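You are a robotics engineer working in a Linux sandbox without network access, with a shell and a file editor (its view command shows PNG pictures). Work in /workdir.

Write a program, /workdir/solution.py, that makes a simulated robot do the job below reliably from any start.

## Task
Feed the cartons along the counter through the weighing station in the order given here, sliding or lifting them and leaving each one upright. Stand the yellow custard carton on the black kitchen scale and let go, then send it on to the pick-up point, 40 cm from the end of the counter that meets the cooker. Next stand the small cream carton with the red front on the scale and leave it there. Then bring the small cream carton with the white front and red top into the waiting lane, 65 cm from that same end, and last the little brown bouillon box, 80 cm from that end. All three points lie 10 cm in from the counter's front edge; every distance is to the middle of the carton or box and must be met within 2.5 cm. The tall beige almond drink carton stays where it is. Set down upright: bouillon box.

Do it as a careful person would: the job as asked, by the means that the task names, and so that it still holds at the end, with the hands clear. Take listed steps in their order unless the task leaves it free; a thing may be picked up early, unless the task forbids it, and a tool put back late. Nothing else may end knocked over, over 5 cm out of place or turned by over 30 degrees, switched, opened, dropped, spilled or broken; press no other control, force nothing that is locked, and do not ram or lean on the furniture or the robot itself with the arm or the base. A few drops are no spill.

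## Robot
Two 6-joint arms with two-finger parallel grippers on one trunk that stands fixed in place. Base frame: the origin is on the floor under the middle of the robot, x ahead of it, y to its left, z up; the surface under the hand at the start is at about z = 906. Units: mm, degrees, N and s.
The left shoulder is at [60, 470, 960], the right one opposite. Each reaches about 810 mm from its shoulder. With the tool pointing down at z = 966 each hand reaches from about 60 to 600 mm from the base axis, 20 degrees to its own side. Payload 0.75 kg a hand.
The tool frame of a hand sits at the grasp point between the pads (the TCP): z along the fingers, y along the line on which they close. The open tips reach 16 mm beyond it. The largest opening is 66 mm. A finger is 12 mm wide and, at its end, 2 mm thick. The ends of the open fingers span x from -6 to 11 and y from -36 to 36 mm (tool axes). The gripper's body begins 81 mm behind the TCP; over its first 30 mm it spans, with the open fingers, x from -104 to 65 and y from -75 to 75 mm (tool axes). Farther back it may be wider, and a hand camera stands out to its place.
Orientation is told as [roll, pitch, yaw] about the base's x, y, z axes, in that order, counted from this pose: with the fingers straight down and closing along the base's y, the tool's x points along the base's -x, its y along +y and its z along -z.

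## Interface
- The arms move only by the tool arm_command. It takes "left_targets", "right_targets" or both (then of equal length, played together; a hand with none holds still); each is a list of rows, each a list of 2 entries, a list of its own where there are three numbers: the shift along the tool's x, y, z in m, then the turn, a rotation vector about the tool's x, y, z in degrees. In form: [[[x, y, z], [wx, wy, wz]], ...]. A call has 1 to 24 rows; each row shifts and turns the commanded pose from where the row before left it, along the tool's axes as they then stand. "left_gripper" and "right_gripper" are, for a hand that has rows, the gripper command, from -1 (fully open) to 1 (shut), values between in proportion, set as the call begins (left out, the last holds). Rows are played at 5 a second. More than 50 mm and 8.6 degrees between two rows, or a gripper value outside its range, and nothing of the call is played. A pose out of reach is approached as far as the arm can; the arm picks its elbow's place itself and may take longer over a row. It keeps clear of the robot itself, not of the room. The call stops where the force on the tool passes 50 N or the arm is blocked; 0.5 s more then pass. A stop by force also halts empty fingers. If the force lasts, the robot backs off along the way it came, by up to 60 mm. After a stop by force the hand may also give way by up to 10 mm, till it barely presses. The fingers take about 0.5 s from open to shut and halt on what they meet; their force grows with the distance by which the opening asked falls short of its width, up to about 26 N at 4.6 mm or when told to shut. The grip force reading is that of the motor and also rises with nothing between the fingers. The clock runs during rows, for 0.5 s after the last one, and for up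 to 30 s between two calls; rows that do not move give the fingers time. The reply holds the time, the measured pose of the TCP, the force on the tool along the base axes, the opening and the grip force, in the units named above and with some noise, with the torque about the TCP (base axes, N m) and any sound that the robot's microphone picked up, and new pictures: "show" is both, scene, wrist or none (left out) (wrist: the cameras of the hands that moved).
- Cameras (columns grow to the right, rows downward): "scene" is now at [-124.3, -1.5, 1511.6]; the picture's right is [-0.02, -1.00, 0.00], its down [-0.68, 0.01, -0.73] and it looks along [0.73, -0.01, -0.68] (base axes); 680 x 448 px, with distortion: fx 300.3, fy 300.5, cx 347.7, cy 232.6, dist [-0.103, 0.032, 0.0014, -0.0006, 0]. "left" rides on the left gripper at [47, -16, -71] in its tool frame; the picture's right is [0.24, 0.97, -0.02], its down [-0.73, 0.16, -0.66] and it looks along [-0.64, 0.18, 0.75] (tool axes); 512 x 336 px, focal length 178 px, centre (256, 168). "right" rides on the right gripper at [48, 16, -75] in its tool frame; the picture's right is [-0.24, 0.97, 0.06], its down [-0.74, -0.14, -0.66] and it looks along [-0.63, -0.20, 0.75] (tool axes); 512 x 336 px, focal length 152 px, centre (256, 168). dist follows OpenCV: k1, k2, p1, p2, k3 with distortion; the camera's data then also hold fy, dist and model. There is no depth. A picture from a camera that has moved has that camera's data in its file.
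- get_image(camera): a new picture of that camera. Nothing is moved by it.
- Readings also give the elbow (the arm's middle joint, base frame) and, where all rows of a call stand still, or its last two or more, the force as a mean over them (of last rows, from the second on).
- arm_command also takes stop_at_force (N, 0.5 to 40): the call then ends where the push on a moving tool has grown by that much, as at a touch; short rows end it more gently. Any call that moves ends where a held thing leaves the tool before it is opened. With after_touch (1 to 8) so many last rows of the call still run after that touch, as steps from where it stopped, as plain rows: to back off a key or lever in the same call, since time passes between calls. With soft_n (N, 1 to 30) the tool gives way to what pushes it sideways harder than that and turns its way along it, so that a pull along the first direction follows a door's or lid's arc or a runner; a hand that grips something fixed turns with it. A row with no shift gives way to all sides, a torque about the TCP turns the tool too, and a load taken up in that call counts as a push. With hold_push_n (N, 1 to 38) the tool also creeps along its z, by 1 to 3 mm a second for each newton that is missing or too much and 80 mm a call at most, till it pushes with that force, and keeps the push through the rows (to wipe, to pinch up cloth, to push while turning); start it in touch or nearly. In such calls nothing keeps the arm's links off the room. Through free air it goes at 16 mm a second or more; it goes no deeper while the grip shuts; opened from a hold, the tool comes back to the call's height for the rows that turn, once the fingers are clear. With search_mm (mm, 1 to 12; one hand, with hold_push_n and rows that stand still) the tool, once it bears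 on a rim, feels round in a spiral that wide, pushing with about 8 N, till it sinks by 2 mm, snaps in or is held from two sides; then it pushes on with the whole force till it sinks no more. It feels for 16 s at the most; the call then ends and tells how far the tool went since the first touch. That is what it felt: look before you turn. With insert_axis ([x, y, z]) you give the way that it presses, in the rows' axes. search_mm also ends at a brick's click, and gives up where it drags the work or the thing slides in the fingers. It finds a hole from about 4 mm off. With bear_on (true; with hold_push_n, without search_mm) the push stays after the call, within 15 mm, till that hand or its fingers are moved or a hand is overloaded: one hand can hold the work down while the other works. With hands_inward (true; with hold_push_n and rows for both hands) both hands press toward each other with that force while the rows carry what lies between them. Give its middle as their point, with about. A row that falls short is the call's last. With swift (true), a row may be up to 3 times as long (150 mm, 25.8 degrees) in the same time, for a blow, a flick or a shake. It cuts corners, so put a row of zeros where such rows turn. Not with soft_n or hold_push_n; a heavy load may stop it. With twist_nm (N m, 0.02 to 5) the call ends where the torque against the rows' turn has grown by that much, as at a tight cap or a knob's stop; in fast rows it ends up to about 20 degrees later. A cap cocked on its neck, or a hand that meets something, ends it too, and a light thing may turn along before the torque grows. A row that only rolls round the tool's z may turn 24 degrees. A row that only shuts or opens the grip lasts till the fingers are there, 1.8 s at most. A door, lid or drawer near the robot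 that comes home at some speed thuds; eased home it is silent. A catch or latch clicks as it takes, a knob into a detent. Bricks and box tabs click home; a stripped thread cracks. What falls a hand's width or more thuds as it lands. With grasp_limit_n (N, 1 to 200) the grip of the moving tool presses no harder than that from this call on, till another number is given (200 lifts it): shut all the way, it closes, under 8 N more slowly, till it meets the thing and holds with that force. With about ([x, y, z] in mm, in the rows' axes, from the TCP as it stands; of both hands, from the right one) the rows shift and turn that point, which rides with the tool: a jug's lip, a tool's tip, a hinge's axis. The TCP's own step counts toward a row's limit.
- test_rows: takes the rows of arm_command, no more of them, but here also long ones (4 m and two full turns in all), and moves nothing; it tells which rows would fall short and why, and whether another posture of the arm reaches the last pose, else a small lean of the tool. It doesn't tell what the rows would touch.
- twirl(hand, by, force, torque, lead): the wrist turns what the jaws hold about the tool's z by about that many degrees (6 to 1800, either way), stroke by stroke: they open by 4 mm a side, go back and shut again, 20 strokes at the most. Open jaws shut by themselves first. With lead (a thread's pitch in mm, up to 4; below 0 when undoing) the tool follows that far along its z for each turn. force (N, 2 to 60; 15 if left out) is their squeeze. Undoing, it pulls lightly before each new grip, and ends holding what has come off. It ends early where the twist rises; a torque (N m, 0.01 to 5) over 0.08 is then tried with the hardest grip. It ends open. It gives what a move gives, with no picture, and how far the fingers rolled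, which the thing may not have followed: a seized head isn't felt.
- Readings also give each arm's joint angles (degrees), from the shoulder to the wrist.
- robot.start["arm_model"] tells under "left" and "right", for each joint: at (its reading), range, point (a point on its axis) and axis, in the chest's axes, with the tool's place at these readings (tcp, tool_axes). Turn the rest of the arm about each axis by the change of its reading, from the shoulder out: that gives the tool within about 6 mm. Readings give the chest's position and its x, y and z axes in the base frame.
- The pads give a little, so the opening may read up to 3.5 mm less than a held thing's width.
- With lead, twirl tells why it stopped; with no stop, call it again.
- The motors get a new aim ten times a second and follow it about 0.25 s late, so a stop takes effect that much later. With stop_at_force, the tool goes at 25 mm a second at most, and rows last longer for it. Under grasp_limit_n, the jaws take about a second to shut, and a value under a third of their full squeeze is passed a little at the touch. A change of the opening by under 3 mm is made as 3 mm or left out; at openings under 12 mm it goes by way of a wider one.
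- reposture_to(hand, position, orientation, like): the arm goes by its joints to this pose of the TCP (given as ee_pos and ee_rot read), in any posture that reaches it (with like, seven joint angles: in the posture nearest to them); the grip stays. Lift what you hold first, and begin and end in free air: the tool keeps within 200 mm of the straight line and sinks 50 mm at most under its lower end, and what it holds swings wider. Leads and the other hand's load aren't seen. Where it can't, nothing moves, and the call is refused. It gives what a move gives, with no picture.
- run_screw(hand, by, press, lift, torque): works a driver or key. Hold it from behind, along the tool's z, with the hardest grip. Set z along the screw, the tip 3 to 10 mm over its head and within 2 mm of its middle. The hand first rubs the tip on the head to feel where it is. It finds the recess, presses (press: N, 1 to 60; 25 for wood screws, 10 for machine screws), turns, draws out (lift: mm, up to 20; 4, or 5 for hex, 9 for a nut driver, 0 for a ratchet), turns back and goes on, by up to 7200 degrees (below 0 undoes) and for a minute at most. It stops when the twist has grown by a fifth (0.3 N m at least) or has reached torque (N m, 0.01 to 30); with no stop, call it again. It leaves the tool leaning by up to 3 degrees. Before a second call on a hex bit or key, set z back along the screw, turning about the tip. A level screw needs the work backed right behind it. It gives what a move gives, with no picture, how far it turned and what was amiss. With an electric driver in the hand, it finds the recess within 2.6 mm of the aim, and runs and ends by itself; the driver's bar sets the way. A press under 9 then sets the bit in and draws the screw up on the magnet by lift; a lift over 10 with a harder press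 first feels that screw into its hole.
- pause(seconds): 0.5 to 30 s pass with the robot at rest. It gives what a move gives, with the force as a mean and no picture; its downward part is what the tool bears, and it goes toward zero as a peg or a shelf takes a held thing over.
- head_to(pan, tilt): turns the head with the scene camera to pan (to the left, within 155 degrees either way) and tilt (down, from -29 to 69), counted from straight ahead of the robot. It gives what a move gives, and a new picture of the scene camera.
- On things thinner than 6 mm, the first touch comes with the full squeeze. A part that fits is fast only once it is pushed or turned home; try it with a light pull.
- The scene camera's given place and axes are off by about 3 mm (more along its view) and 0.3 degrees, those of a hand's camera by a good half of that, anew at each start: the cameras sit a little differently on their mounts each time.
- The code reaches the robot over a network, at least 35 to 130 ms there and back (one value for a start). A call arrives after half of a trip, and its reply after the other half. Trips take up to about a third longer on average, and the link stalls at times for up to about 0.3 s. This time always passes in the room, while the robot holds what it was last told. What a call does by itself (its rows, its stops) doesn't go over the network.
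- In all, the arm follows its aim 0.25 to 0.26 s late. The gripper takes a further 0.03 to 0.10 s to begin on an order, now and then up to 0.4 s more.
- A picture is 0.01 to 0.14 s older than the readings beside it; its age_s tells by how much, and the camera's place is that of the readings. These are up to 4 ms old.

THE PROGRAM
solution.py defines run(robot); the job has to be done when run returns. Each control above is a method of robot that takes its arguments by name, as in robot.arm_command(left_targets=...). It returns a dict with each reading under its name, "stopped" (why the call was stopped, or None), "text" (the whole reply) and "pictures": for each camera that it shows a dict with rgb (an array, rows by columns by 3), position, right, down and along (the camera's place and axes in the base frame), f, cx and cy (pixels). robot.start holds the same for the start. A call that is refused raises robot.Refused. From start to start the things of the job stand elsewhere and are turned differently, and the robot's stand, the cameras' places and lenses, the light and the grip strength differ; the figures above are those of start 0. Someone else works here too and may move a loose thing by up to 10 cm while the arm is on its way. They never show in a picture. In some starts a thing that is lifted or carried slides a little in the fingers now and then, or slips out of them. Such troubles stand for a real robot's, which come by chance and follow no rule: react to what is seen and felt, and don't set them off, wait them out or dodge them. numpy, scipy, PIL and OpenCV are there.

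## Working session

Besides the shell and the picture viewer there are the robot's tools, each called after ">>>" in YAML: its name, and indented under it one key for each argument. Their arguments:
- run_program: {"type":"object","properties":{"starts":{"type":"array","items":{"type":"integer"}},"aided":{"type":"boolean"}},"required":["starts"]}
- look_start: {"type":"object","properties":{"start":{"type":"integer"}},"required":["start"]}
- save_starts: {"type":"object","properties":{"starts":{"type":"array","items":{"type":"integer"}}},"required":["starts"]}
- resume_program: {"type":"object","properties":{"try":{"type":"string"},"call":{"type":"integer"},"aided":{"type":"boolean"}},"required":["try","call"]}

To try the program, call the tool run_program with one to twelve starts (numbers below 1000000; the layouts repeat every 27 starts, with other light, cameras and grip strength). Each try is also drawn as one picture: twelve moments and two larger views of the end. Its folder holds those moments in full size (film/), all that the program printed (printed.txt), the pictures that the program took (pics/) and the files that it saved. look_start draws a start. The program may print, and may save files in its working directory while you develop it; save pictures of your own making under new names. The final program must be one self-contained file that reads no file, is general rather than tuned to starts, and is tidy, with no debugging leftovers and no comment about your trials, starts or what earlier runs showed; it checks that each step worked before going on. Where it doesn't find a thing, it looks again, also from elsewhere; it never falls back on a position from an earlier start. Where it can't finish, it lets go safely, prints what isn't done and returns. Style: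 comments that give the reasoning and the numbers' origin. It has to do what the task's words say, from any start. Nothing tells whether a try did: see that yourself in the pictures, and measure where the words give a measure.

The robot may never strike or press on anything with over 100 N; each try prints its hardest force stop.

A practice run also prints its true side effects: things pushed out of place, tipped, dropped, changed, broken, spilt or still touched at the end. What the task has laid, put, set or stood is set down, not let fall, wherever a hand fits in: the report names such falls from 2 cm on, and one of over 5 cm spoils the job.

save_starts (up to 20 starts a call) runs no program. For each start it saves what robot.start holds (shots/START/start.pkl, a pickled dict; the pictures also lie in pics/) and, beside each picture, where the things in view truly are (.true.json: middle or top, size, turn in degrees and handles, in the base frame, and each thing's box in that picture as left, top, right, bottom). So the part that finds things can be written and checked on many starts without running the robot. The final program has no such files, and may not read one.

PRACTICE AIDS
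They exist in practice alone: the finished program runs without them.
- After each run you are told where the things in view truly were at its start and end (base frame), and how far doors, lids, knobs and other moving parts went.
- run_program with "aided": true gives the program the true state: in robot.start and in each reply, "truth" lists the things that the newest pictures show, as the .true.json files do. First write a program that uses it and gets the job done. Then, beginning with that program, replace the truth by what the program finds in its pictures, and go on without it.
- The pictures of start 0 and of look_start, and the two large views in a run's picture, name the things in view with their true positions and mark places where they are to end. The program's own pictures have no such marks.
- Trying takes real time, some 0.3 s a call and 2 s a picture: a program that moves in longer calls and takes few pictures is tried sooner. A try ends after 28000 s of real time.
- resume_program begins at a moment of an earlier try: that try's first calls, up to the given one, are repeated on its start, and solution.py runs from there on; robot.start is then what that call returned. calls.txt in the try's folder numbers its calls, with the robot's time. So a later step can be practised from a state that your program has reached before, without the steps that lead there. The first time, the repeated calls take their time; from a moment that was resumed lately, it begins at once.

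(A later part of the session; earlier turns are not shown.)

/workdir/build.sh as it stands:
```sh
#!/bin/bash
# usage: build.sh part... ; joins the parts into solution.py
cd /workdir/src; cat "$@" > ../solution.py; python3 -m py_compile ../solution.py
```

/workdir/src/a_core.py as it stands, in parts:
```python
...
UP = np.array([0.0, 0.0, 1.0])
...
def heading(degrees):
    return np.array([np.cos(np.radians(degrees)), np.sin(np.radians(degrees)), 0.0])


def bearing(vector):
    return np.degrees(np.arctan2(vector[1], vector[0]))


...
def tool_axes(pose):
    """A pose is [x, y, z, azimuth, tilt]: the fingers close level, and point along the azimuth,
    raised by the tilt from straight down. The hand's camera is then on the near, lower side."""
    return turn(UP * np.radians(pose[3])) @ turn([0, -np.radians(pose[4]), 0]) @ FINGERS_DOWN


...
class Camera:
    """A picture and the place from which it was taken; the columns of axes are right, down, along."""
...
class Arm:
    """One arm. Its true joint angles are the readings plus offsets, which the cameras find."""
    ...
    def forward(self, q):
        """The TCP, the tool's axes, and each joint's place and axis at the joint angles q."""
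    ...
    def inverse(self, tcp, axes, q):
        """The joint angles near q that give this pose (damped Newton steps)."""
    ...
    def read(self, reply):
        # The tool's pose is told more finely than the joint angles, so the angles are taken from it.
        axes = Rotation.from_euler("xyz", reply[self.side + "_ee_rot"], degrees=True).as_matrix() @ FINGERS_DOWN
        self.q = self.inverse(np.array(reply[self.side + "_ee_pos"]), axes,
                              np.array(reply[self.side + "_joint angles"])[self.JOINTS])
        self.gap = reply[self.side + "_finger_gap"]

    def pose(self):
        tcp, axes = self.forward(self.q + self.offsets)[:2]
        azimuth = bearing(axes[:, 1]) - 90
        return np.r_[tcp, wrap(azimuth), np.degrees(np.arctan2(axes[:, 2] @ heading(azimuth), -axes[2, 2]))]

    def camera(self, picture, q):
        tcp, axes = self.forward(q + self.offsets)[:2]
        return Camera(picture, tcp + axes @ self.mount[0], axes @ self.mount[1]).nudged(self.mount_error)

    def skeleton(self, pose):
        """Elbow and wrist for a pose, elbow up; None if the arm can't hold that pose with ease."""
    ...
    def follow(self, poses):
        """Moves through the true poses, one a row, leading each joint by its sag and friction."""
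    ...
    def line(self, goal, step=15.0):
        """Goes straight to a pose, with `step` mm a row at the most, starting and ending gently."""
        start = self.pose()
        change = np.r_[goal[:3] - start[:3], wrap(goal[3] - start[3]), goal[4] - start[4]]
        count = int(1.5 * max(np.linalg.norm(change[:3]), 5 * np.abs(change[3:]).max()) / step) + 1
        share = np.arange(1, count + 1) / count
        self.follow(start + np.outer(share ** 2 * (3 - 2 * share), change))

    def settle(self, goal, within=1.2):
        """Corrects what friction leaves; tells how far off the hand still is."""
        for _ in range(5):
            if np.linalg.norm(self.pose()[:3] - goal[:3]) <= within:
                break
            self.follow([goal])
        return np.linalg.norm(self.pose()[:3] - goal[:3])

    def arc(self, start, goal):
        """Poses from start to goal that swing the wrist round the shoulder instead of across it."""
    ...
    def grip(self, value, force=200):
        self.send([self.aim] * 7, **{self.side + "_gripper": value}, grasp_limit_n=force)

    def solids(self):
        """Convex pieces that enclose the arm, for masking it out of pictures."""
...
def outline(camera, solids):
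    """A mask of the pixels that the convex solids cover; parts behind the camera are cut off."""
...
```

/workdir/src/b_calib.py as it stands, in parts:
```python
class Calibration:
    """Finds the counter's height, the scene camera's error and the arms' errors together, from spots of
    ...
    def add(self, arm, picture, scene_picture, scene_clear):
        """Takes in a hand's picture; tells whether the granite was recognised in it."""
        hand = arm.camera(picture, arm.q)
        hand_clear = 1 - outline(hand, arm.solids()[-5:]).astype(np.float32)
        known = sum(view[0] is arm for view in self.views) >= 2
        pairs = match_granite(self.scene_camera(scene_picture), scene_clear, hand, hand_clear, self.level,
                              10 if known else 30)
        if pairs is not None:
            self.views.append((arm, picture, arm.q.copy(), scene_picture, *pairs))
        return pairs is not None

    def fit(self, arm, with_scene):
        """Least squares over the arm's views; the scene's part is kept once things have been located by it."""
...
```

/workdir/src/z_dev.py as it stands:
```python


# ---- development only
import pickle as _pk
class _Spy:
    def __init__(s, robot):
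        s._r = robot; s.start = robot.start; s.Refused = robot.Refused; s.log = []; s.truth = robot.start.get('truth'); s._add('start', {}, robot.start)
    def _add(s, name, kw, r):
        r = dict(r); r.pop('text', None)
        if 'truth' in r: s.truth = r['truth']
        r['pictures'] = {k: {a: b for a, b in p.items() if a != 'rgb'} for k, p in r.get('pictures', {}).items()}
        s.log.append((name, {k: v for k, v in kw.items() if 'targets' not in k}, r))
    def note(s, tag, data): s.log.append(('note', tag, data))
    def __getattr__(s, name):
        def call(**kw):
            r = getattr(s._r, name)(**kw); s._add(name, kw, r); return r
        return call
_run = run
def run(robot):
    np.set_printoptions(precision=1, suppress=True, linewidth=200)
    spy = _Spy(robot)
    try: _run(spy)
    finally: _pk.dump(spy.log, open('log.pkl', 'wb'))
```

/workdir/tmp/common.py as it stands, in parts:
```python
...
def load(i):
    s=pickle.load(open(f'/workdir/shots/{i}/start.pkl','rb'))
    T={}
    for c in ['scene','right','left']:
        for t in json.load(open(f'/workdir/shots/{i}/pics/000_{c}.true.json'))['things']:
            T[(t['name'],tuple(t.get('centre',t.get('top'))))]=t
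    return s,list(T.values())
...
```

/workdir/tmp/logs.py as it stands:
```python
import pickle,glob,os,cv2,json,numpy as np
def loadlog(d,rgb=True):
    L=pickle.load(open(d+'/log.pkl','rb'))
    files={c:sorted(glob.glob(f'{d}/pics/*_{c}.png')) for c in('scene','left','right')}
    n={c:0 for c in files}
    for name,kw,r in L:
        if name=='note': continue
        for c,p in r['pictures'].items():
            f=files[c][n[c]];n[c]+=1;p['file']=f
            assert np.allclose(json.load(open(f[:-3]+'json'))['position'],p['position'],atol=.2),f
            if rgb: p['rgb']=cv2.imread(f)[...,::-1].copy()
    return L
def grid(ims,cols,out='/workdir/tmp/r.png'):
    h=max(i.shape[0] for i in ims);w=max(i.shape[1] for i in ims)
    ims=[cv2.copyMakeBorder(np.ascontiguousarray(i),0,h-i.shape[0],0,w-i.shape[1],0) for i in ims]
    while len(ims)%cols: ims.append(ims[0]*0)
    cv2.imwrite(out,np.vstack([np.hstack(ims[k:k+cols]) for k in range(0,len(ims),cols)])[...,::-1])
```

```bash
cd /workdir; sed -i 's/arm.solids()\[-5:\]/arm.solids()[-5:-1]/' src/b_calib.py; cat >> tmp/logs.py <<'E'
def lib(*parts):
    import types
    m=types.ModuleType('m');src=''.join(open('/workdir/src/'+p).read() for p in parts)
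    open('/workdir/tmp/_lib.py','w').write(src)
    exec(compile(src,'/workdir/tmp/_lib.py','exec'),m.__dict__);return m
class Fake:
    def __init__(s,L): s.start=L[0][2]
np.set_printoptions(precision=1,suppress=True,linewidth=200)
E
cat > tmp/cal1.py <<'E'
import sys,time;sys.path.insert(0,'tmp')
from logs import *
m=lib('a_core.py','b_calib.py')
ims=[]
for d in sys.argv[1:]:
    L=loadlog(d);f=Fake(L);A={s:m.Arm(f,s) for s in('left','right')};a=A['right'];cal=m.Calibration();t0=time.time()
    for k,(n,kw,r) in enumerate(L):
        if n!='note':
            if 'right_ee_pos' in r: [x.read(r) for x in A.values()]
            last=r;continue
        if kw=='clean':
            scene=last['pictures']['scene'];clear=1-m.outline(m.Camera(scene),a.solids()+A['left'].solids()).astype(np.float32)
            T=last['truth']
            ims.append((scene['rgb']*(.5+.5*clear[...,None])+(1-clear[...,None])*[0,60,0]).astype(np.uint8))
        if kw=='survey':
            p=last['pictures']['right'];ok=cal.add(a,p,scene,clear)
            if ok: res=cal.fit(a,True)
            print(ok,round(cal.level,1),end=' ')
    print('true',[t for t in T if 'pan' in t['name'] and 'top' in t][0]['top'][2]-17.7,'scene',cal.scene_error,'off',a.offsets,'mount',a.mount_error,'rms',round(2*res[:-19].std(),2),round(time.time()-t0,1))
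    c=1-m.outline(a.camera(p,a.q),a.solids()[-5:-1])[...,None]
    ims.append((255*(p['rgb']/255.)**.6*(.8+.2*c)+(1-c)*[0,40,0]).astype(np.uint8)[::-1,::-1])
grid(ims[0:6:2]+ims[1:6:2],3)
E
python3 tmp/cal1.py runs/008_*
```

```text
True 907.7 True 903.7 True 903.9 True 902.8 True 901.4 true 904.3 scene [ 0.8  2.  -0.6 -0.3  0.   0.1] off [-0.2  0.2 -0.1  0.9  0.   0.8] mount [ 0.   2.6 -1.4 -0.2 -0.  -0. ] rms 0.26 2.9
True 911.7 True 912.9 True 912.1 True 912.2 True 913.4 true 914.3 scene [-1.7 -1.7  3.3  0.2 -0.2 -0. ] off [ 0.3 -0.3  0.3 -0.6 -2.3  1.4] mount [ 0.9  1.9  1.7 -0.1  0.1  0.1] rms 0.22 3.0
True 912.0 True 911.3 True 911.2 True 911.8 True 913.5 true 912.3 scene [-1.4 -0.7 -1.8 -0.2  0.  -0.1] off [ 0.1 -0.  -0.4 -0.1 -0.1 -0.2] mount [-0.2  0.5 -1.2 -0.1 -0.  -0. ] rms 0.34 3.2
```

View /workdir/tmp/r.png

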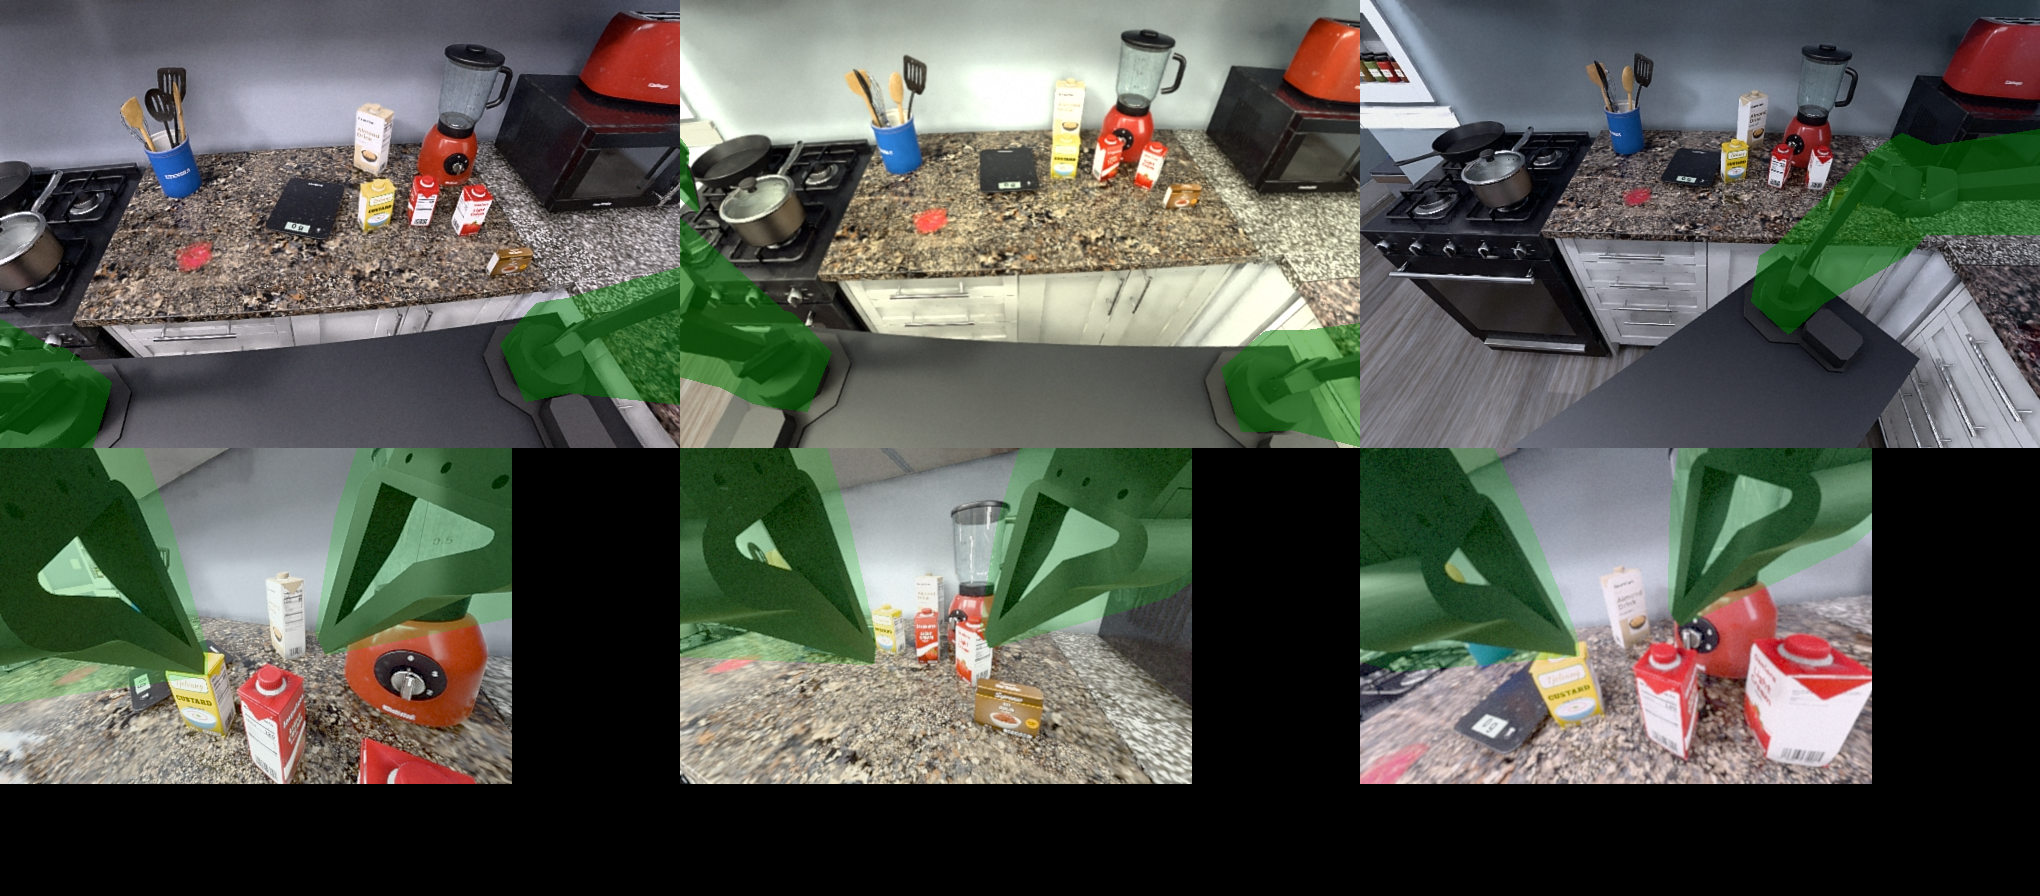

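```bash
cd /workdir; cat > src/t2.py <<'E'


def run(robot):
    arms={s:Arm(robot,s) for s in('left','right')}
    a=arms['right'];l=arms['left']
    def go(a,p,tag=''):
        p=np.array(p,float);ps=a.arc(a.pose(),p)
        a.follow(ps)
        if not all(a.skeleton(x) is not None for x in ps): print('not ok',p)
    def rel(a,r,sw,z,tw,t): return np.r_[(a.shoulder+r*heading(sw))[:2],z,sw+tw,t]
    for x in (l,a): x.line(np.r_[x.pose()[:2],1180,x.pose()[3:]],40)
    sw=lambda a:bearing(a.pose()[:3]-a.shoulder)
    go(l,rel(l,200,sw(l),1180,0,0));go(l,rel(l,200,30,1180,0,0))
    go(a,rel(a,200,sw(a),1180,0,0));go(a,rel(a,200,-90,1180,0,0))
    r=robot.get_image(camera='scene')
    g=lambda n:[t for t in robot.truth if t['name']==n]
    c=g('custard carton')[0]['centre'];yaw=(g('counter worktop')+g('bouillon box'))[0]['yaw']
    r=robot.head_to(pan=bearing(np.array(c)+130*heading(yaw+180)-[-130,0,0]),tilt=45);robot.note('clean',0)
    scene=r['pictures']['scene'];cal=Calibration()
    T0=robot.truth;pan=np.array(g('kitchen scale pan')[0]['top']);creams=sorted(g('light cream carton'),key=lambda t:-t['centre'][1]);ct=np.array(g('counter worktop')[0]['top'])
    bo=g('bouillon box')
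    clear=1-outline(Camera(scene),a.solids()+l.solids()).astype(np.float32)
    b0=bearing(np.array(c)-a.shoulder)
    go(a,rel(a,200,b0,1180,0,0))
    for k,p in enumerate([rel(a,380,b0,1150,0,-5),rel(a,470,b0+20,1110,-40,5),rel(a,620,b0+25,1110,0,50),rel(a,420,b0+15,1110,55,10),rel(a,360,b0-15,1120,20,30)]):
        go(a,p);r=robot.get_image(camera='right');robot.note('survey','right')
        ok=cal.add(a,r['pictures']['right'],scene,clear)
        if ok: res=cal.fit(a,True)
        else: print('no match',k)
    print('level',round(cal.level,1),pan[2]-17.7,'off',a.offsets,'mount',a.mount_error)
    Z=cal.level
    def now(name,near):
        robot.get_image(camera='right');c=g(name)
        if not c or min(np.hypot(*(np.array(t['centre'])-near)[:2]) for t in c)>30: robot.get_image(camera='scene');c=g(name)+c
        return min(c,key=lambda t:np.hypot(*(np.array(t['centre'])-near)[:2]))
    def at(c,base,az,t,back=0,up=0):
        s,k=np.sin(np.radians(t)),np.cos(np.radians(t))
        return np.r_[(np.r_[c[:2],0]-(8*s+back)*heading(az))[:2],base+124.5+16*k+6.5*s+up,az,t]
    def move(name,near,dest,b0,b1):
      near=np.array(near,float)
      for tries in range(4):
        az0=(bearing(near-a.shoulder)+yaw+90)/2;az1=bearing(dest-a.shoulder)
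        for t in (50,55,60,65,40,30):
            if all(a.skeleton(p) is not None for p in(at(near,b0,az0,t),at(near,b0,az0,t,0,40),at(dest,b1,az1,t,0,20))): break
        else: print('unreachable');return
        go(a,np.r_[at(near,b0,az0,t,100,60)[:4],min(t,40)] if a.skeleton(np.r_[at(near,b0,az0,t,100,60)[:4],min(t,40)]) else at(near,b0,az0,t,100,60))
        o=now(name,near);robot.note('look',o);c=np.array(o['centre'])
        if np.hypot(*(c-near)[:2])>8: print('MOVED',near,c);near=c;continue
        if o['tilt']>10: print('fallen');return
        a.line(at(c,b0,az0,t,35,22),20);a.settle(at(c,b0,az0,t,35,22),3);now(name,c);robot.note('near',o)
        a.line(at(c,b0,az0,t,3,3),12);e=a.settle(at(c,b0,az0,t));now(name,c);robot.note('at',o)
        try:
            a.grip(1);p0=a.pose();gap=a.gap
            top=max(b0,b1)+15
            p=p0+[0,0,top-b0,0,0];a.line(p,8);a.settle(p,3);o=now(name,c);robot.note('held',o)
            s=f"{name} t{t} e{e:.1f} gap {gap} lifted {o['foot_top_z'][0]-(pan[2]-18.3)-(top-Z):.0f} tilt {o['tilt']}"
            q=at(dest,b1,az1,t);q[2]=p[2]
            a.line(q,15);s+=f" arrive {(a.pose()-q)[:3]}";a.settle(q,2);o=now(name,dest);robot.note('held',o)
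            s+=f" gap {a.gap} h {o['foot_top_z'][0]-(pan[2]-18.3)-(top-Z):.0f} tilt {o['tilt']}"
            q[2]=p0[2]+b1-b0-1;a.line(q,6);a.settle(q,2);o=now(name,dest);s+=f" down {o['foot_top_z'][0]-(pan[2]-18.3)-(b1-Z):.0f}"
            a.grip(-1);a.line(at(dest,b1,az1,t,60,45),20);o=now(name,dest);robot.note('look',o)
            print(s,'end',(np.array(o['centre'])-dest)[:2],o['tilt']);return
        except Trouble as e:
            p=a.pose();o=now(name,p[:3]);print(name,'TROUBLE',e,'at',p-p0,o['centre'],o['tilt'])
            a.grip(-1);a.line(np.r_[p[:3]-40*heading(p[3])+40*UP,p[3:]],20);o=now(name,p[:3]);near=np.array(o['centre']);b0=Z+(18 if o['foot_top_z'][0]>pan[2]-8 else 0)
    G=lambda u:ct+(u-543)*heading(yaw)-208*heading(yaw+90)
    sp=pan-15*heading(bearing(pan-a.shoulder))
    move('custard carton',c,sp,Z,Z+17.7)
    move('custard carton',sp,G(400),Z+17.7,Z)
    move('light cream carton',creams[0]['centre'],sp,Z,Z+17.7)
    move('light cream carton',creams[1]['centre'],G(650),Z,Z)
    if bo:
        c=np.array(bo[0]['centre']);az=bo[0]['yaw']+180
        p=np.r_[(c-30*heading(az))[:2],Z+165,az,0]
        go(a,np.r_[p[:2],Z+200,p[3:]]);go(a,p);o=now('bouillon box',c);robot.note('look',o);c=np.array(o['centre'])
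        a.line(np.r_[c[:2],Z+105,az,0],15);now('bouillon box',c);robot.note('near',o)
        p=np.r_[c[:2],Z+50,az,0];a.line(p,12);a.settle(p,2);a.grip(1,6);print('bouillon gap',a.gap)
        try:
            p[2]+=8;a.line(p,6);a.settle(p,2);p[:2]=G(800)[:2];a.line(p,12);a.settle(p,2);o=now('bouillon box',p[:3]);robot.note('held',o);p[2]-=9;a.line(p,5);a.settle(p,2)
        except Trouble as e: print('TROUBLE',e)
        a.grip(-1);p=a.pose();p[2]=Z+190;a.line(p,20);o=now('bouillon box',p[:3]);robot.note('look',o);print('bouillon',(np.array(o['centre'])-G(800))[:2],o['tilt'])
    go(a,rel(a,200,sw(a),1180,0,0));go(a,rel(a,200,-90,1180,0,0))
    robot.get_image(camera='scene');robot.note('end',0)
E
./build.sh a_core.py b_calib.py t2.py z_dev.py
```

```text
(no output)
```

>>> run_program:
  starts: [0,1,5,6]
  aided: true

```text
start 0: the program ran to its end; ended at 235 s after 168 calls; force stops 1, the hardest at 50 N; side effects: none; picture: runs/009_start0/film.png
truly, at the start (base frame, mm): custard carton middle [501.0, -180.0, 972.0], turned -93.0 degrees; kitchen scale pan top [598.0, -10.0, 923.0], turned -94.0 degrees; counter worktop top [573.0, -10.0, 906.0], turned -90.0 degrees; light cream carton middle [506.0, -311.0, 972.0], turned -34.0 degrees; light cream carton middle [479.0, -391.0, 972.0], turned -8.0 degrees; bouillon box middle [397.0, -451.0, 941.0], turned -90.0 degrees; lid middle [479.0, -391.0, 1036.0], turned -8.0 degrees; lid middle [506.0, -311.0, 1036.0], turned -34.0 degrees; saucepan lid middle [412.0, 700.0, 1041.0], turned 0.0 degrees; lid middle [501.0, -180.0, 1036.0], turned -93.0 degrees; saucepan middle [496.0, 700.0, 974.0], turned 0.0 degrees; blender speed dial middle [625.0, -361.0, 990.0], turned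 to 0.0 degrees (shut 0.0, open 120.0); cooker oven dial middle [249.0, 619.0, 828.0], turned to 0.0 degrees (shut 0.0, open 260.0); blender jug middle [688.0, -434.0, 1158.0], turned -124.0 degrees; blender lid middle [702.0, -413.0, 1268.0], turned -124.0 degrees; wooden spatula middle [699.0, 417.0, 1063.0], turned 159.0 degrees
truly, at the end (base frame, mm): custard carton middle [366.0, 134.0, 972.0], turned -28.0 degrees; counter worktop top [573.0, -10.0, 906.0], turned -90.0 degrees; light cream carton middle [584.0, -16.0, 990.0], turned -4.0 degrees; light cream carton middle [364.0, -114.0, 972.0], turned 36.0 degrees; bouillon box middle [366.0, -268.0, 941.0], turned -90.0 degrees; mug middle [76.0, -820.0, 953.0], turned -25.0 degrees; saucepan lid middle [412.0, 700.0, 1041.0], turned 0.0 degrees; sponge middle [-127.0, -732.0, 922.0]; saucepan middle [496.0, 700.0, 974.0], turned 0.0 degrees; kettle lid middle [13.0, -1022.0, 1120.0], turned to -0.0 degrees (shut 0.0, open 82.0); kettle switch middle [-39.0, -925.0, 943.0], turned to 0.0 degrees (shut 0.0, open 14.0); cooker oven dial middle [249.0, 619.0, 828.0], turned to 0.0 degrees (shut 0.0, open 260.0); cooker front right knob middle [248.0, 735.0, 828.0], turned to 0.0 degrees (shut 0.0, open 160.0); kettle middle [-15.0, -1022.0, 1019.0], turned -180.0 degrees; kettle base middle [17.0, -1022.0, 917.0], turned -180.0 degrees; cooker back right knob middle [248.0, 852.0, 828.0], turned to 0.0 degrees (shut 0.0, open 160.0)
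truly, parts that move: blender speed dial turns from 0 (shut) to 120 (open) degrees: 0 at the start, 0 to 0 on the way, 0 at the end; cooker oven dial turns from 0 (shut) to 260 (open) degrees: 0 at the start, 0 to 0 on the way, 0 at the end; cooker front right knob turns from 0 (shut) to 160 (open) degrees: 0 at the start, 0 to 0 on the way, 0 at the end; cooker back right knob turns from 0 (shut) to 160 (open) degrees: 0 at the start, 0 to 0 on the way, 0 at the end; kitchen scale tare button slides from 0 (shut) to 2 (open) mm: -0 at the start, -0 to -0 on the way, -0 at the end; top counter drawer slides from 0 (shut) to 475 (open) mm: 0 at the start, 0 to 0 on the way, 0 at the end; microwave door turns from 0 (shut) to 100 (open) degrees: 0 at the start, 0 to 0 on the way, 0 at the end; top sink unit drawer slides from 0 (shut) to 475 (open) mm: 0 at the start, 0 to 0 on the way, 0 at the end
level 904.6 905.3 off [ 0.3  0.2 -0.3 -2.2  1.4  0. ] mount [-0.1  2.4 -3.5 -0.1 -0.1 -0.1]
custard carton t50 e1.2 gap 25.9 lifted -0 tilt 0 arrive [-0.4 -1.9  9.5] gap 26.2 h 1 tilt 0 down 1 end [-1.6  4.8] 0
custard carton TROUBLE stopped in row 2 (right hand): the force on the tool passed its limit at 50 N (the readings are from after the stop); the commanded pose is now the measured one at [ 1.3  1.6  0.9 -0.  -0.7] [586.0, -13.0, 991.0] 1
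custard carton t60 e1.2 gap 26.2 lifted -2 tilt 1 arrive [-0.9 -0.8  3.1] gap 26.2 h 1 tilt 1 down 0 end [1. 1.] 0
light cream carton t50 e1.1 gap 26.2 lifted 2 tilt 1 arrive [ 0.4  0.6 -1.9] gap 26.2 h 9 tilt 1 down 1 end [-2.6  3.8] 0
light cream carton t50 e1.0 gap 26.2 lifted 0 tilt 0 arrive [-1.2  0.3 -0.1] gap 26.2 h 0 tilt 0 down 0 end [-1.  3.] 0
bouillon gap 23.5
bouillon [ 1. -1.] 0

start 1: the program ran to its end; ended at 232 s after 163 calls; force stops 1, the hardest at 50 N; side effects: none; picture: runs/009_start1/film.png
truly, at the start (base frame, mm): custard carton middle [531.0, -215.0, 968.0], turned -98.0 degrees; kitchen scale pan top [623.0, -43.0, 920.0], turned -92.0 degrees; counter worktop top [564.0, -112.0, 902.0], turned -91.0 degrees; light cream carton middle [548.0, -318.0, 968.0], turned -54.0 degrees; light cream carton middle [493.0, -411.0, 968.0], turned 46.0 degrees; bouillon box middle [362.0, -462.0, 938.0], turned -91.0 degrees; saucepan lid middle [423.0, 602.0, 1037.0], turned -1.0 degrees; lid middle [493.0, -411.0, 1033.0], turned 46.0 degrees; saucepan middle [506.0, 600.0, 971.0], turned -1.0 degrees; lid middle [548.0, -318.0, 1033.0], turned -54.0 degrees; lid middle [531.0, -215.0, 1033.0], turned -98.0 degrees; blender speed dial middle [543.0, -558.0, 986.0], turned to 0.0 degrees (shut 0.0, open 120.0); cooker oven dial middle [258.0, 525.0, 825.0], turned to 0.0 degrees (shut 0.0, open 260.0); blender jug middle [635.0, -531.0, 1154.0], turned -59.0 degrees; blender lid middle [622.0, -510.0, 1264.0], turned -59.0 degrees; blender middle [622.0, -510.0, 977.0], turned -59.0 degrees
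truly, at the end (base frame, mm): custard carton middle [356.0, 40.0, 968.0], turned -35.0 degrees; counter worktop top [564.0, -112.0, 902.0], turned -91.0 degrees; light cream carton middle [610.0, -47.0, 986.0], turned -25.0 degrees; light cream carton middle [356.0, -210.0, 968.0], turned 85.0 degrees; bouillon box middle [346.0, -365.0, 938.0], turned -91.0 degrees; saucepan lid middle [423.0, 602.0, 1037.0], turned -1.0 degrees; mug middle [-25.0, -811.0, 949.0], turned -44.0 degrees; saucepan middle [506.0, 600.0, 971.0], turned -1.0 degrees; cooker oven dial middle [258.0, 525.0, 825.0], turned to 0.0 degrees (shut 0.0, open 260.0); cooker front right knob middle [260.0, 642.0, 825.0], turned to 0.0 degrees (shut 0.0, open 160.0); sponge middle [-190.0, -825.0, 918.0]; cooker back right knob middle [263.0, 758.0, 825.0], turned to 0.0 degrees (shut 0.0, open 160.0); kettle switch middle [-72.0, -1011.0, 940.0], turned to 0.0 degrees (shut 0.0, open 14.0)
truly, parts that move: blender speed dial turns from 0 (shut) to 120 (open) degrees: 0 at the start, 0 to 0 on the way, 0 at the end; cooker oven dial turns from 0 (shut) to 260 (open) degrees: 0 at the start, 0 to 0 on the way, 0 at the end; cooker front right knob turns from 0 (shut) to 160 (open) degrees: 0 at the start, 0 to 0 on the way, 0 at the end; cooker back right knob turns from 0 (shut) to 160 (open) degrees: 0 at the start, 0 to 0 on the way, 0 at the end; kitchen scale tare button slides from 0 (shut) to 2 (open) mm: -0 at the start, -0 to -0 on the way, -0 at the end; top counter drawer slides from 0 (shut) to 475 (open) mm: 0 at the start, 0 to 0 on the way, 0 at the end; kettle switch turns from 0 (shut) to 14 (open) degrees: 0 at the start, 0 to 0 on the way, 0 at the end
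level 899.4 902.3 off [ 0.4  0.2 -0.  -1.1 -1.8 -0.2] mount [ 0.7  1.6 -1.3 -0.1 -0.  -0. ]
custard carton t50 e0.9 gap 26.0 lifted 1 tilt 1 arrive [-1.6 -1.4 11.3] gap 26.0 h -1 tilt 0 down 1 end [-0.   5.1] 0
custard carton TROUBLE stopped in row 2 (right hand): the force on the tool passed its limit at 50 N (the readings are from after the stop); the commanded pose is now the measured one at [ 1.3  0.7  2.7  0.1 -0.9] [612.0, -46.0, 989.0] 1
custard carton t55 e2.5 gap 26.0 lifted 1 tilt 0 arrive [-1.4 -1.2 -0.1] gap 26.0 h -1 tilt 0 down 0 end [-2.5  5.4] 0
light cream carton t50 e1.0 gap 26.0 lifted 1 tilt 0 arrive [-1.1  1.7 -0.2] gap 26.0 h -4 tilt 0 down 1 end [-1.   5.1] 0
light cream carton t50 e0.6 gap 25.7 lifted -1 tilt 0 arrive [-1.2  0.3  2.8] gap 25.7 h 0 tilt 1 down 0 end [1.8 5.4] 0
bouillon gap 23.7
bouillon [-5.5  0.3] 0

start 5: the program ran to its end; ended at 223 s after 155 calls; force stops 1, the hardest at 50 N; side effects: none; picture: runs/009_start5/film.png
truly, at the start (base frame, mm): custard carton middle [551.0, -217.0, 982.0], turned -104.0 degrees; kitchen scale pan top [625.0, -65.0, 934.0], turned -102.0 degrees; counter worktop top [599.0, -57.0, 916.0], turned -89.0 degrees; light cream carton middle [587.0, -362.0, 982.0], turned 143.0 degrees; light cream carton middle [518.0, -452.0, 982.0], turned 36.0 degrees; bouillon box middle [377.0, -528.0, 952.0], turned -89.0 degrees; saucepan lid middle [423.0, 648.0, 1051.0], turned 1.0 degrees; saucepan middle [507.0, 650.0, 985.0], turned 1.0 degrees; lid middle [518.0, -452.0, 1047.0], turned 36.0 degrees; lid middle [551.0, -217.0, 1047.0], turned -104.0 degrees; cooker oven dial middle [262.0, 564.0, 839.0], turned to 0.0 degrees (shut 0.0, open 260.0); lid middle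 [587.0, -362.0, 1047.0], turned 143.0 degrees; cooker front right knob middle [259.0, 680.0, 839.0], turned to 0.0 degrees (shut 0.0, open 160.0); kitchen scale tare button middle [512.0, -98.0, 935.0], slid to -0.0 (shut 0.0, open 2.0); blender speed dial middle [662.0, -436.0, 1000.0], turned to 0.0 degrees (shut 0.0, open 120.0)
truly, at the end (base frame, mm): custard carton middle [392.0, 79.0, 982.0], turned -41.0 degrees; kitchen scale pan top [625.0, -65.0, 934.0], turned -102.0 degrees; counter worktop top [599.0, -57.0, 916.0], turned -89.0 degrees; light cream carton middle [615.0, -74.0, 1000.0], turned 172.0 degrees; light cream carton middle [394.0, -171.0, 982.0], turned 76.0 degrees; bouillon box middle [399.0, -319.0, 952.0], turned -89.0 degrees; saucepan lid middle [423.0, 648.0, 1051.0], turned 1.0 degrees; mug middle [109.0, -862.0, 963.0], turned -28.0 degrees; saucepan middle [507.0, 650.0, 985.0], turned 1.0 degrees; sponge middle [-120.0, -806.0, 932.0]; cooker oven dial middle [262.0, 564.0, 839.0], turned to 0.0 degrees (shut 0.0, open 260.0); cooker front right knob middle [259.0, 680.0, 839.0], turned to 0.0 degrees (shut 0.0, open 160.0); kettle switch middle [7.0, -986.0, 954.0], turned to 0.0 degrees (shut 0.0, open 14.0); kettle lid middle [62.0, -1082.0, 1130.0], turned to -0.0 degrees (shut 0.0, open 82.0); cooker back right knob middle [256.0, 797.0, 839.0], turned to 0.0 degrees (shut 0.0, open 160.0); kettle middle [34.0, -1082.0, 1030.0], turned -179.0 degrees
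truly, parts that move: cooker oven dial turns from 0 (shut) to 260 (open) degrees: 0 at the start, 0 to 0 on the way, 0 at the end; cooker front right knob turns from 0 (shut) to 160 (open) degrees: 0 at the start, 0 to 0 on the way, 0 at the end; kitchen scale tare button slides from 0 (shut) to 2 (open) mm: -0 at the start, -0 to -0 on the way, -0 at the end; blender speed dial turns from 0 (shut) to 120 (open) degrees: 0 at the start, 0 to 0 on the way, 0 at the end; cooker back right knob turns from 0 (shut) to 160 (open) degrees: 0 at the start, 0 to 0 on the way, 0 at the end; top counter drawer slides from 0 (shut) to 475 (open) mm: 0 at the start, 0 to 0 on the way, 0 at the end; microwave door turns from 0 (shut) to 100 (open) degrees: 0 at the start, 0 to 0 on the way, 0 at the end; kettle switch turns from 0 (shut) to 14 (open) degrees: 0 at the start, 0 to 0 on the way, 0 at the end
level 915.2 916.3 off [-0.   0.1  0.2  0.   1.   0.7] mount [ 1.   1.8  3.2 -0.1 -0.1 -0.1]
custard carton t50 e1.5 gap 26.2 lifted 1 tilt 1 arrive [-2.6 -0.3 12.8] gap 26.2 h 1 tilt 0 down 1 end [-1.8 -3.3] 0
custard carton TROUBLE stopped in row 6 (right hand): the force on the tool passed its limit at 50 N (the readings are from after the stop); the commanded pose is now the measured one at [-8.2 12.2  0.2  2.  -0.7] [603.0, -66.0, 1001.0] 1
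custard carton t50 e0.6 gap 26.2 lifted 2 tilt 1 arrive [-1.1  0.7  4.2] gap 26.2 h 0 tilt 1 down 0 end [ 3.5 -3.3] 0
light cream carton t50 e0.6 gap 26.3 lifted -0 tilt 0 arrive [ 0.7  0.4 -1. ] gap 26.3 h -0 tilt 0 down 1 end [ 2.2 -0.3] 0
light cream carton t50 e1.1 gap 26.2 lifted -2 tilt 0 arrive [-1.9  0.7  3.1] gap 26.2 h -1 tilt 1 down 0 end [ 1.1 -3.4] 0
bouillon gap 23.6
bouillon [ 3.5 -1.4] 0

start 6: the program ran to its end; ended at 277 s after 200 calls; force stops 2, the hardest at 50 N; side effects: none; picture: runs/009_start6/film.png
truly, at the start (base frame, mm): custard carton middle [489.0, -244.0, 975.0], turned -75.0 degrees; kitchen scale pan top [603.0, -64.0, 926.0], turned -81.0 degrees; counter worktop top [565.0, -121.0, 908.0], turned -95.0 degrees; light cream carton middle [467.0, -383.0, 975.0], turned -14.0 degrees; light cream carton middle [432.0, -463.0, 975.0], turned 130.0 degrees; bouillon box middle [325.0, -490.0, 944.0], turned -95.0 degrees; lid middle [432.0, -463.0, 1039.0], turned 130.0 degrees; lid middle [467.0, -383.0, 1039.0], turned -14.0 degrees; saucepan lid middle [475.0, 601.0, 1043.0], turned -5.0 degrees; saucepan middle [558.0, 593.0, 977.0], turned -5.0 degrees; lid middle [489.0, -244.0, 1039.0], turned -75.0 degrees; blender speed dial middle [520.0, -501.0, 993.0], turned to 0.0 degrees (shut 0.0, open 120.0); cooker oven dial middle [304.0, 537.0, 831.0], turned to 0.0 degrees (shut 0.0, open 260.0); blender jug middle [582.0, -575.0, 1161.0], turned -125.0 degrees; blender lid middle [597.0, -554.0, 1270.0], turned -125.0 degrees; blender middle [597.0, -554.0, 983.0], turned -125.0 degrees
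truly, at the end (base frame, mm): custard carton middle [368.0, 47.0, 975.0], turned -9.0 degrees; counter worktop top [565.0, -121.0, 908.0], turned -95.0 degrees; light cream carton middle [589.0, -67.0, 993.0], turned 19.0 degrees; light cream carton middle [348.0, -204.0, 975.0], turned 174.0 degrees; bouillon box middle [331.0, -357.0, 944.0], turned -96.0 degrees; mug middle [-41.0, -756.0, 956.0], turned 1.0 degrees; saucepan lid middle [475.0, 601.0, 1043.0], turned -5.0 degrees; saucepan middle [558.0, 593.0, 977.0], turned -5.0 degrees; cooker oven dial middle [304.0, 537.0, 831.0], turned to 0.0 degrees (shut 0.0, open 260.0); cooker front right knob middle [315.0, 652.0, 831.0], turned to 0.0 degrees (shut 0.0, open 160.0); sponge middle [-240.0, -778.0, 924.0]; cooker back right knob middle [326.0, 768.0, 831.0], turned to 0.0 degrees (shut 0.0, open 160.0); kettle switch middle [-135.0, -972.0, 946.0], turned to 0.0 degrees (shut 0.0, open 14.0); kettle lid middle [-92.0, -1074.0, 1123.0], turned to -0.0 degrees (shut 0.0, open 82.0)
truly, parts that move: blender speed dial turns from 0 (shut) to 120 (open) degrees: 0 at the start, 0 to 0 on the way, 0 at the end; cooker oven dial turns from 0 (shut) to 260 (open) degrees: 0 at the start, 0 to 0 on the way, 0 at the end; cooker front right knob turns from 0 (shut) to 160 (open) degrees: 0 at the start, 0 to 0 on the way, 0 at the end; cooker back right knob turns from 0 (shut) to 160 (open) degrees: 0 at the start, 0 to 0 on the way, 0 at the end; kitchen scale tare button slides from 0 (shut) to 2 (open) mm: -0 at the start, -0 to -0 on the way, -0 at the end; top counter drawer slides from 0 (shut) to 475 (open) mm: 0 at the start, 0 to 0 on the way, 0 at the end; kettle switch turns from 0 (shut) to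 14 (open) degrees: 0 at the start, 0 to 0 on the way, 0 at the end; kettle lid turns from 0 (shut) to 82 (open) degrees: -0 at the start, -0 to -0 on the way, -0 at the end
level 909.2 908.3 off [ 1.  -0.1 -0.  -2.3 -1.7  0.7] mount [-0.6  1.6  0.6 -0.  -0.   0. ]
custard carton TROUBLE stopped in row 4 (right hand): the held thing left the tool; the commanded pose is now the measured one at [ 6.5 10.3 48.6  2.   2.1] [490.0, -241.0, 975.0] 0
custard carton t50 e1.0 gap 26.2 lifted 1 tilt 1 arrive [0.2 1.3 0.3] gap 26.2 h -0 tilt 1 down 1 end [3. 2.] 0
custard carton TROUBLE stopped in row 4 (right hand): the force on the tool passed its limit at 50 N (the readings are from after the stop); the commanded pose is now the measured one at [-2.9  5.   3.   0.9 -0.9] [591.0, -66.0, 996.0] 0
custard carton TROUBLE stopped in row 2 (right hand): the force on the tool passed its limit at 50 N (the readings are from after the stop); the commanded pose is now the measured one at [-0.   1.1  7.6 -0.1 -0.7] [588.0, -63.0, 1000.0] 1
custard carton t50 e2.6 gap 26.2 lifted -2 tilt 0 arrive [-0.6  0.8  1.6] gap 26.2 h 3 tilt 1 down 0 end [-2.3  7.4] 0
light cream carton t50 e0.9 gap 26.1 lifted 1 tilt 1 arrive [ 0.1  1.  -3.5] gap 26.2 h -4 tilt 1 down 1 end [-2.  6.] 0
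light cream carton t50 e0.7 gap 26.0 lifted 1 tilt 0 arrive [0.1 1.7 0. ] gap 26.0 h 1 tilt 0 down 0 end [-0.5  5.5] 0
bouillon gap 23.6
bouillon [-4.4  1.9] 0
```

```bash
cd /workdir; cat > tmp/forces.py <<'E'
import sys;sys.path.insert(0,'tmp')
from logs import *
for d in sys.argv[1:]:
    L=[x for x in loadlog(d,False) if x[0]=='arm_command' or x[0]=='note'];print(d)
    ks=[k for k,(n,kw,r) in enumerate(L) if n!='note' and r['stopped'] and 'force' in r['stopped']]
    for k in range(ks[0]-int(22 if d==sys.argv[1] else 5),ks[0]+2):
        n,kw,r=L[k]
        if n=='note': print('  ',kw);continue
        print(f"{r['time']:.1f}",kw.get('right_gripper',''),np.array(r['right_ee_pos']),'F',np.array(r['right_wrist_force']),round(np.linalg.norm(r['right_wrist_force'])),'T',r['right_torque'],r['right_joint angles'],r['right_grasp_force'],(r['stopped'] or '')[:20])
E
python3 tmp/forces.py runs/009_start0 runs/009_start6
```

```text
runs/009_start0
   held
57.3  [ 583.6  -19.5 1067.2] F [25.5 22.5  9.6] 35 T [-0.33, 0.47, -0.03] [40.2, 39.5, 0.0, 43.3, 2.4, 45.7, -0.2] 25.7 
58.3  [ 582.9  -20.2 1067.2] F [25.7 21.7  9.6] 35 T [-0.24, 0.31, 0.01] [40.2, 38.8, 0.0, 44.6, 2.5, 44.7, -0.1] 26.2 
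60.6 -1 [ 584.   -21.8 1066.5] F [23.1 19.4  6.2] 31 T [0.1, -0.01, 0.06] [40.2, 38.8, 0.0, 44.7, 1.8, 44.8, 0.3] 0.0 
62.6  [ 534.9  -61.9 1107.9] F [20.1 17.6  7.3] 28 T [-0.21, 0.35, 0.05] [40.1, 22.9, 0.0, 63.3, 2.6, 42.8, -0.5] 0.1 
   look
64.7  [ 483.1  -53.9 1132.3] F [-14.4 -19.7 -13.2] 28 T [0.24, -0.15, 0.15] [50.0, 25.8, 0.0, 48.8, -17.6, 68.6, 31.3] 0.0 
   look
67.0  [ 544.9  -26.3 1083.5] F [-4.1 -4.2  1.9] 6 T [-0.19, 0.28, -0.16] [48.8, 31.3, 0.0, 56.3, -31.0, 44.7, 41.6] 0.2 
   near
68.9  [ 576.   -15.4 1064.7] F [-20.3 -22.1  -7.8] 31 T [0.19, -0.25, 0.12] [47.1, 39.8, 0.0, 45.0, -28.1, 46.9, 37.7] 0.1 
69.9  [ 578.8  -13.1 1063.2] F [-19.9 -21.4  -7.2] 30 T [-0.16, 0.02, -0.09] [46.9, 40.5, 0.0, 44.3, -27.8, 46.2, 37.8] 0.0 
70.9  [ 581.2  -14.  1060.4] F [16.6 19.8 10.2] 28 T [-0.3, 0.17, -0.19] [46.9, 40.6, 0.0, 44.8, -29.1, 45.5, 37.9] 0.0 
71.9  [ 576.5  -15.9 1061. ] F [ 2.8  5.  -0.2] 6 T [0.02, -0.37, 0.08] [46.9, 39.7, 0.0, 45.6, -27.7, 46.3, 37.5] 0.0 
72.8  [ 578.2  -12.8 1065.3] F [-20.4 -23.8  -8.3] 32 T [0.11, -0.2, 0.12] [46.9, 40.3, 0.0, 44.1, -27.2, 46.4, 37.5] 0.1 
73.8  [ 579.6  -13.9 1061.1] F [10.8  9.9  7.4] 16 T [-0.11, 0.06, -0.04] [46.9, 40.4, 0.0, 45.0, -28.6, 45.6, 38.2] 0.0 
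   at
76.3 1 [ 581.6  -15.9 1062.9] F [ 1.  -1.7  3.1] 4 T [0.14, -0.13, 0.07] [46.8, 40.3, 0.0, 45.0, -29.2, 45.5, 38.8] 26.0 
77.7  [ 578.2  -14.1 1063.7] F [-24.2 -26.2 -14.6] 39 T [0.2, -0.25, 0.11] [47.0, 41.4, 0.0, 41.7, -26.9, 49.2, 36.3] 25.6 
78.7  [ 581.8  -13.5 1071.7] F [-10.6 -10.7 -14.4] 21 T [-0.01, 0.07, -0.01] [46.8, 41.4, 0.0, 41.0, -27.0, 48.1, 35.9] 25.9 
79.7  [ 582.9  -14.3 1069.9] F [25.4 29.   3.3] 39 T [-0.16, 0.37, -0.13] [46.8, 41.4, 0.0, 41.3, -27.7, 47.9, 36.8] 25.9 
80.7  [ 582.3  -16.2 1070.5] F [  3.4   3.1 -12.9] 14 T [0.33, -0.06, 0.14] [46.8, 41.4, 0.0, 41.0, -27.6, 48.9, 36.3] 25.9 
82.0  [ 582.9  -14.1 1063.9] F [7.8 8.9 3.9] 12 T [-0.24, 0.34, -0.15] [46.8, 41.5, 0.0, 42.2, -27.8, 47.4, 37.2] 25.9 stopped in row 2 (ri
84.5 -1 [ 582.9  -14.4 1069.9] F [-17.1 -19.1  -8.7] 27 T [0.16, -0.24, 0.13] [46.8, 41.4, 0.0, 41.4, -27.6, 47.9, 37.0] 0.0 
runs/009_start6
102.1  [ 591.9  -81.6 1071.3] F [ -1.4  -3.5 -13.1] 14 T [0.2, -0.24, 0.21] [41.9, 36.8, 0.0, 45.1, -23.3, 56.5, 32.6] 28.0 
103.2  [ 591.3  -79.3 1066.3] F [29.4 26.5  5.2] 40 T [-0.4, 0.33, -0.17] [41.9, 36.8, 0.0, 46.0, -22.9, 55.4, 33.0] 28.0 
104.2  [ 590.2  -81.  1071.4] F [  1.3  -1.9 -15.8] 16 T [0.37, -0.18, 0.21] [42.0, 36.7, 0.0, 45.1, -22.9, 56.7, 32.6] 28.3 
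105.2  [ 591.5  -79.1 1072.4] F [34.4 30.5  4.8] 46 T [-0.22, 0.55, -0.13] [42.0, 36.5, 0.0, 45.6, -23.3, 55.4, 32.8] 27.9 
   held
106.6  [ 587.5  -75.8 1062.8] F [-9.5 -9.  -6.9] 15 T [0.34, -0.18, 0.23] [42.3, 36.5, 0.0, 47.0, -22.6, 55.0, 32.5] 28.0 stopped in row 4 (ri
109.8 -1 [ 586.8  -75.1 1062.4] F [-6.1 -5.9 -3.8] 9 T [0.01, -0.12, 0.0] [42.3, 36.5, 0.0, 47.0, -22.2, 55.0, 32.6] 0.1 
```

```bash
cd /workdir; cat > tmp/fr1.py <<'E'
import sys;sys.path.insert(0,'tmp')
from logs import *
m=lib('a_core.py')
np.set_printoptions(precision=2)
def tau(a,r):
    tcp,ax,pl,hi=a.forward(a.q);F=np.array(r['right_wrist_force']);T=np.array(r['right_torque'])
    return np.einsum('ij,ij->i',hi,np.cross(tcp-pl,F)/1000+T)
def lever(a):
    tcp,ax,pl,hi=a.forward(a.q);com=(pl[4]+tcp)/2
    return np.abs(np.einsum('ij,ij->i',hi,np.cross(com-pl,[0,0,1.])))
L=pickle.load(open('runs/005_start0/log.pkl','rb'));D=dict(L)
class F: start=D['start']
a=m.Arm(F,'right');X=[];Y=[]
for tag,p,az,t in [('park',[200,-560,1150],-20,0),('a',[350,-300,1150],0,0),('b',[400,-310,1100],0,0),('c',[430,-310,1090],0,20),('d',[430,-310,1070],0,45),('e',[440,-200,1070],20,45),('f',[450,-180,1080],20,20),('g',[520,-60,1080],40,45),('h',[598,-10,1060],40,55),('i',[370,120,1080],60,45),('j',[360,-120,1080],30,10),('k',[340,-440,1080],0,0),('l',[420,-390,1080],10,30)]:
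    a.read(D[tag]);X.append(a.inverse(np.array(p),m.tool_axes([0,0,0,az,t]),a.q)-a.q);Y.append(tau(a,D[tag]))
X=np.array(X);Y=np.array(Y);K=np.array([-np.polyfit(X[:,j],Y[:,j],1)[0] for j in range(6)]);print('K Nm/deg',K,[np.corrcoef(X[:,j],Y[:,j])[0,1].round(2) for j in range(6)])
for d in sorted(glob.glob('runs/009*')):
    L=loadlog(d,False);a=m.Arm(Fake(L),'right') if 0 else None
    L=loadlog(d);a=m.Arm(Fake(L),'right');R=[]
    for n,kw,r in L:
        if n!='arm_command':continue
        q=a.q.copy();a.read(r);R.append((a.q-q,-tau(a,r)/K,lever(a),a.gap))
    print(d)
    for j in range(6):
        S=[x for x in R if abs(x[0][j])>3 and x[3]>60]
        A=np.array([[1,x[2][j]/500,np.sign(x[0][j]),np.sign(x[0][j])*x[2][j]/500] for x in S]);b=np.array([x[1][j] for x in S])
        c=np.linalg.lstsq(A,b,rcond=None)[0];print('  ',j,len(S),c,(b-A@c).std().round(2))
E
python3 tmp/fr1.py
```

```text
K Nm/deg [-0.16 -1.05  9.18 -0.03  0.86 -0.04] [np.float64(0.12), np.float64(0.42), np.float64(-0.85), np.float64(0.04), np.float64(-0.1), np.float64(0.35)]
runs/009_start0
   0 14 [-2.24  0.   -3.26  0.  ] 3.97
   1 28 [-1.07  1.7  -0.5   0.16] 1.52
   2 30 [-0.34  0.39  0.22  0.38] 0.16
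   3 15 [  1.45  71.46  -4.78 237.55] 6.49
   4 24 [-0.58  8.23  0.    3.33] 2.99
   5 20 [   -0.01  6177.5     -0.55 13958.15] 0.74
runs/009_start1
   0 13 [-0.96  0.   -2.94  0.  ] 3.56
   1 29 [ 0.38 -0.17 -0.12 -0.34] 1.54
   2 29 [ 0.07 -0.2  -0.    0.67] 0.14
   3 15 [ 4.91  1.18  0.75 93.75] 7.05
   4 24 [-0.58 11.45  0.38  0.69] 2.55
   5 20 [   -0.51 12099.26    -1.25 29858.43] 0.39
runs/009_start5
   0 14 [-1.27  0.   -2.35  0.  ] 2.97
   1 27 [-0.62  1.05  0.02 -0.23] 1.55
   2 30 [-0.19  0.21  0.2   0.42] 0.11
   3 14 [  1.78  70.45  -3.03 138.55] 7.36
   4 24 [-0.18  3.66 -0.39  8.13] 3.06
   5 19 [    0.23 -5575.38    -0.92 36042.83] 0.68
runs/009_start6
   0 19 [ 0.05  0.   -1.03  0.  ] 3.46
   1 35 [-1.1   1.7  -2.36  2.91] 1.42
   2 34 [ 0.13 -0.32 -0.06  0.92] 0.13
   3 19 [   7.27 -180.3     3.09 -130.98] 14.1
   4 32 [-0.47 10.    0.5   8.57] 3.21
   5 21 [    0.02  1601.52    -0.94 37477.77] 0.5
```

```bash
cd /workdir; python3 - <<'E'
import sys;sys.path.insert(0,'tmp')
from logs import *
L=loadlog('runs/009_start1');ims=[]
for n,kw,r in L:
    if n!='note':
        if 'right' in r['pictures']: p=r['pictures']['right']
    elif kw in('look','near','at','held'):
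        im=p['rgb'][::-1,::-1].copy();cv2.putText(im,kw+str(len(ims)),(5,20),0,0.7,(0,255,255),2);ims.append(im)
print(len(ims))
grid([ims[k] for k in (0,1,2,4, 5,16,17,18, 20,21,22,23, 27,28,29,30)],4)
E
```

```text
31
```

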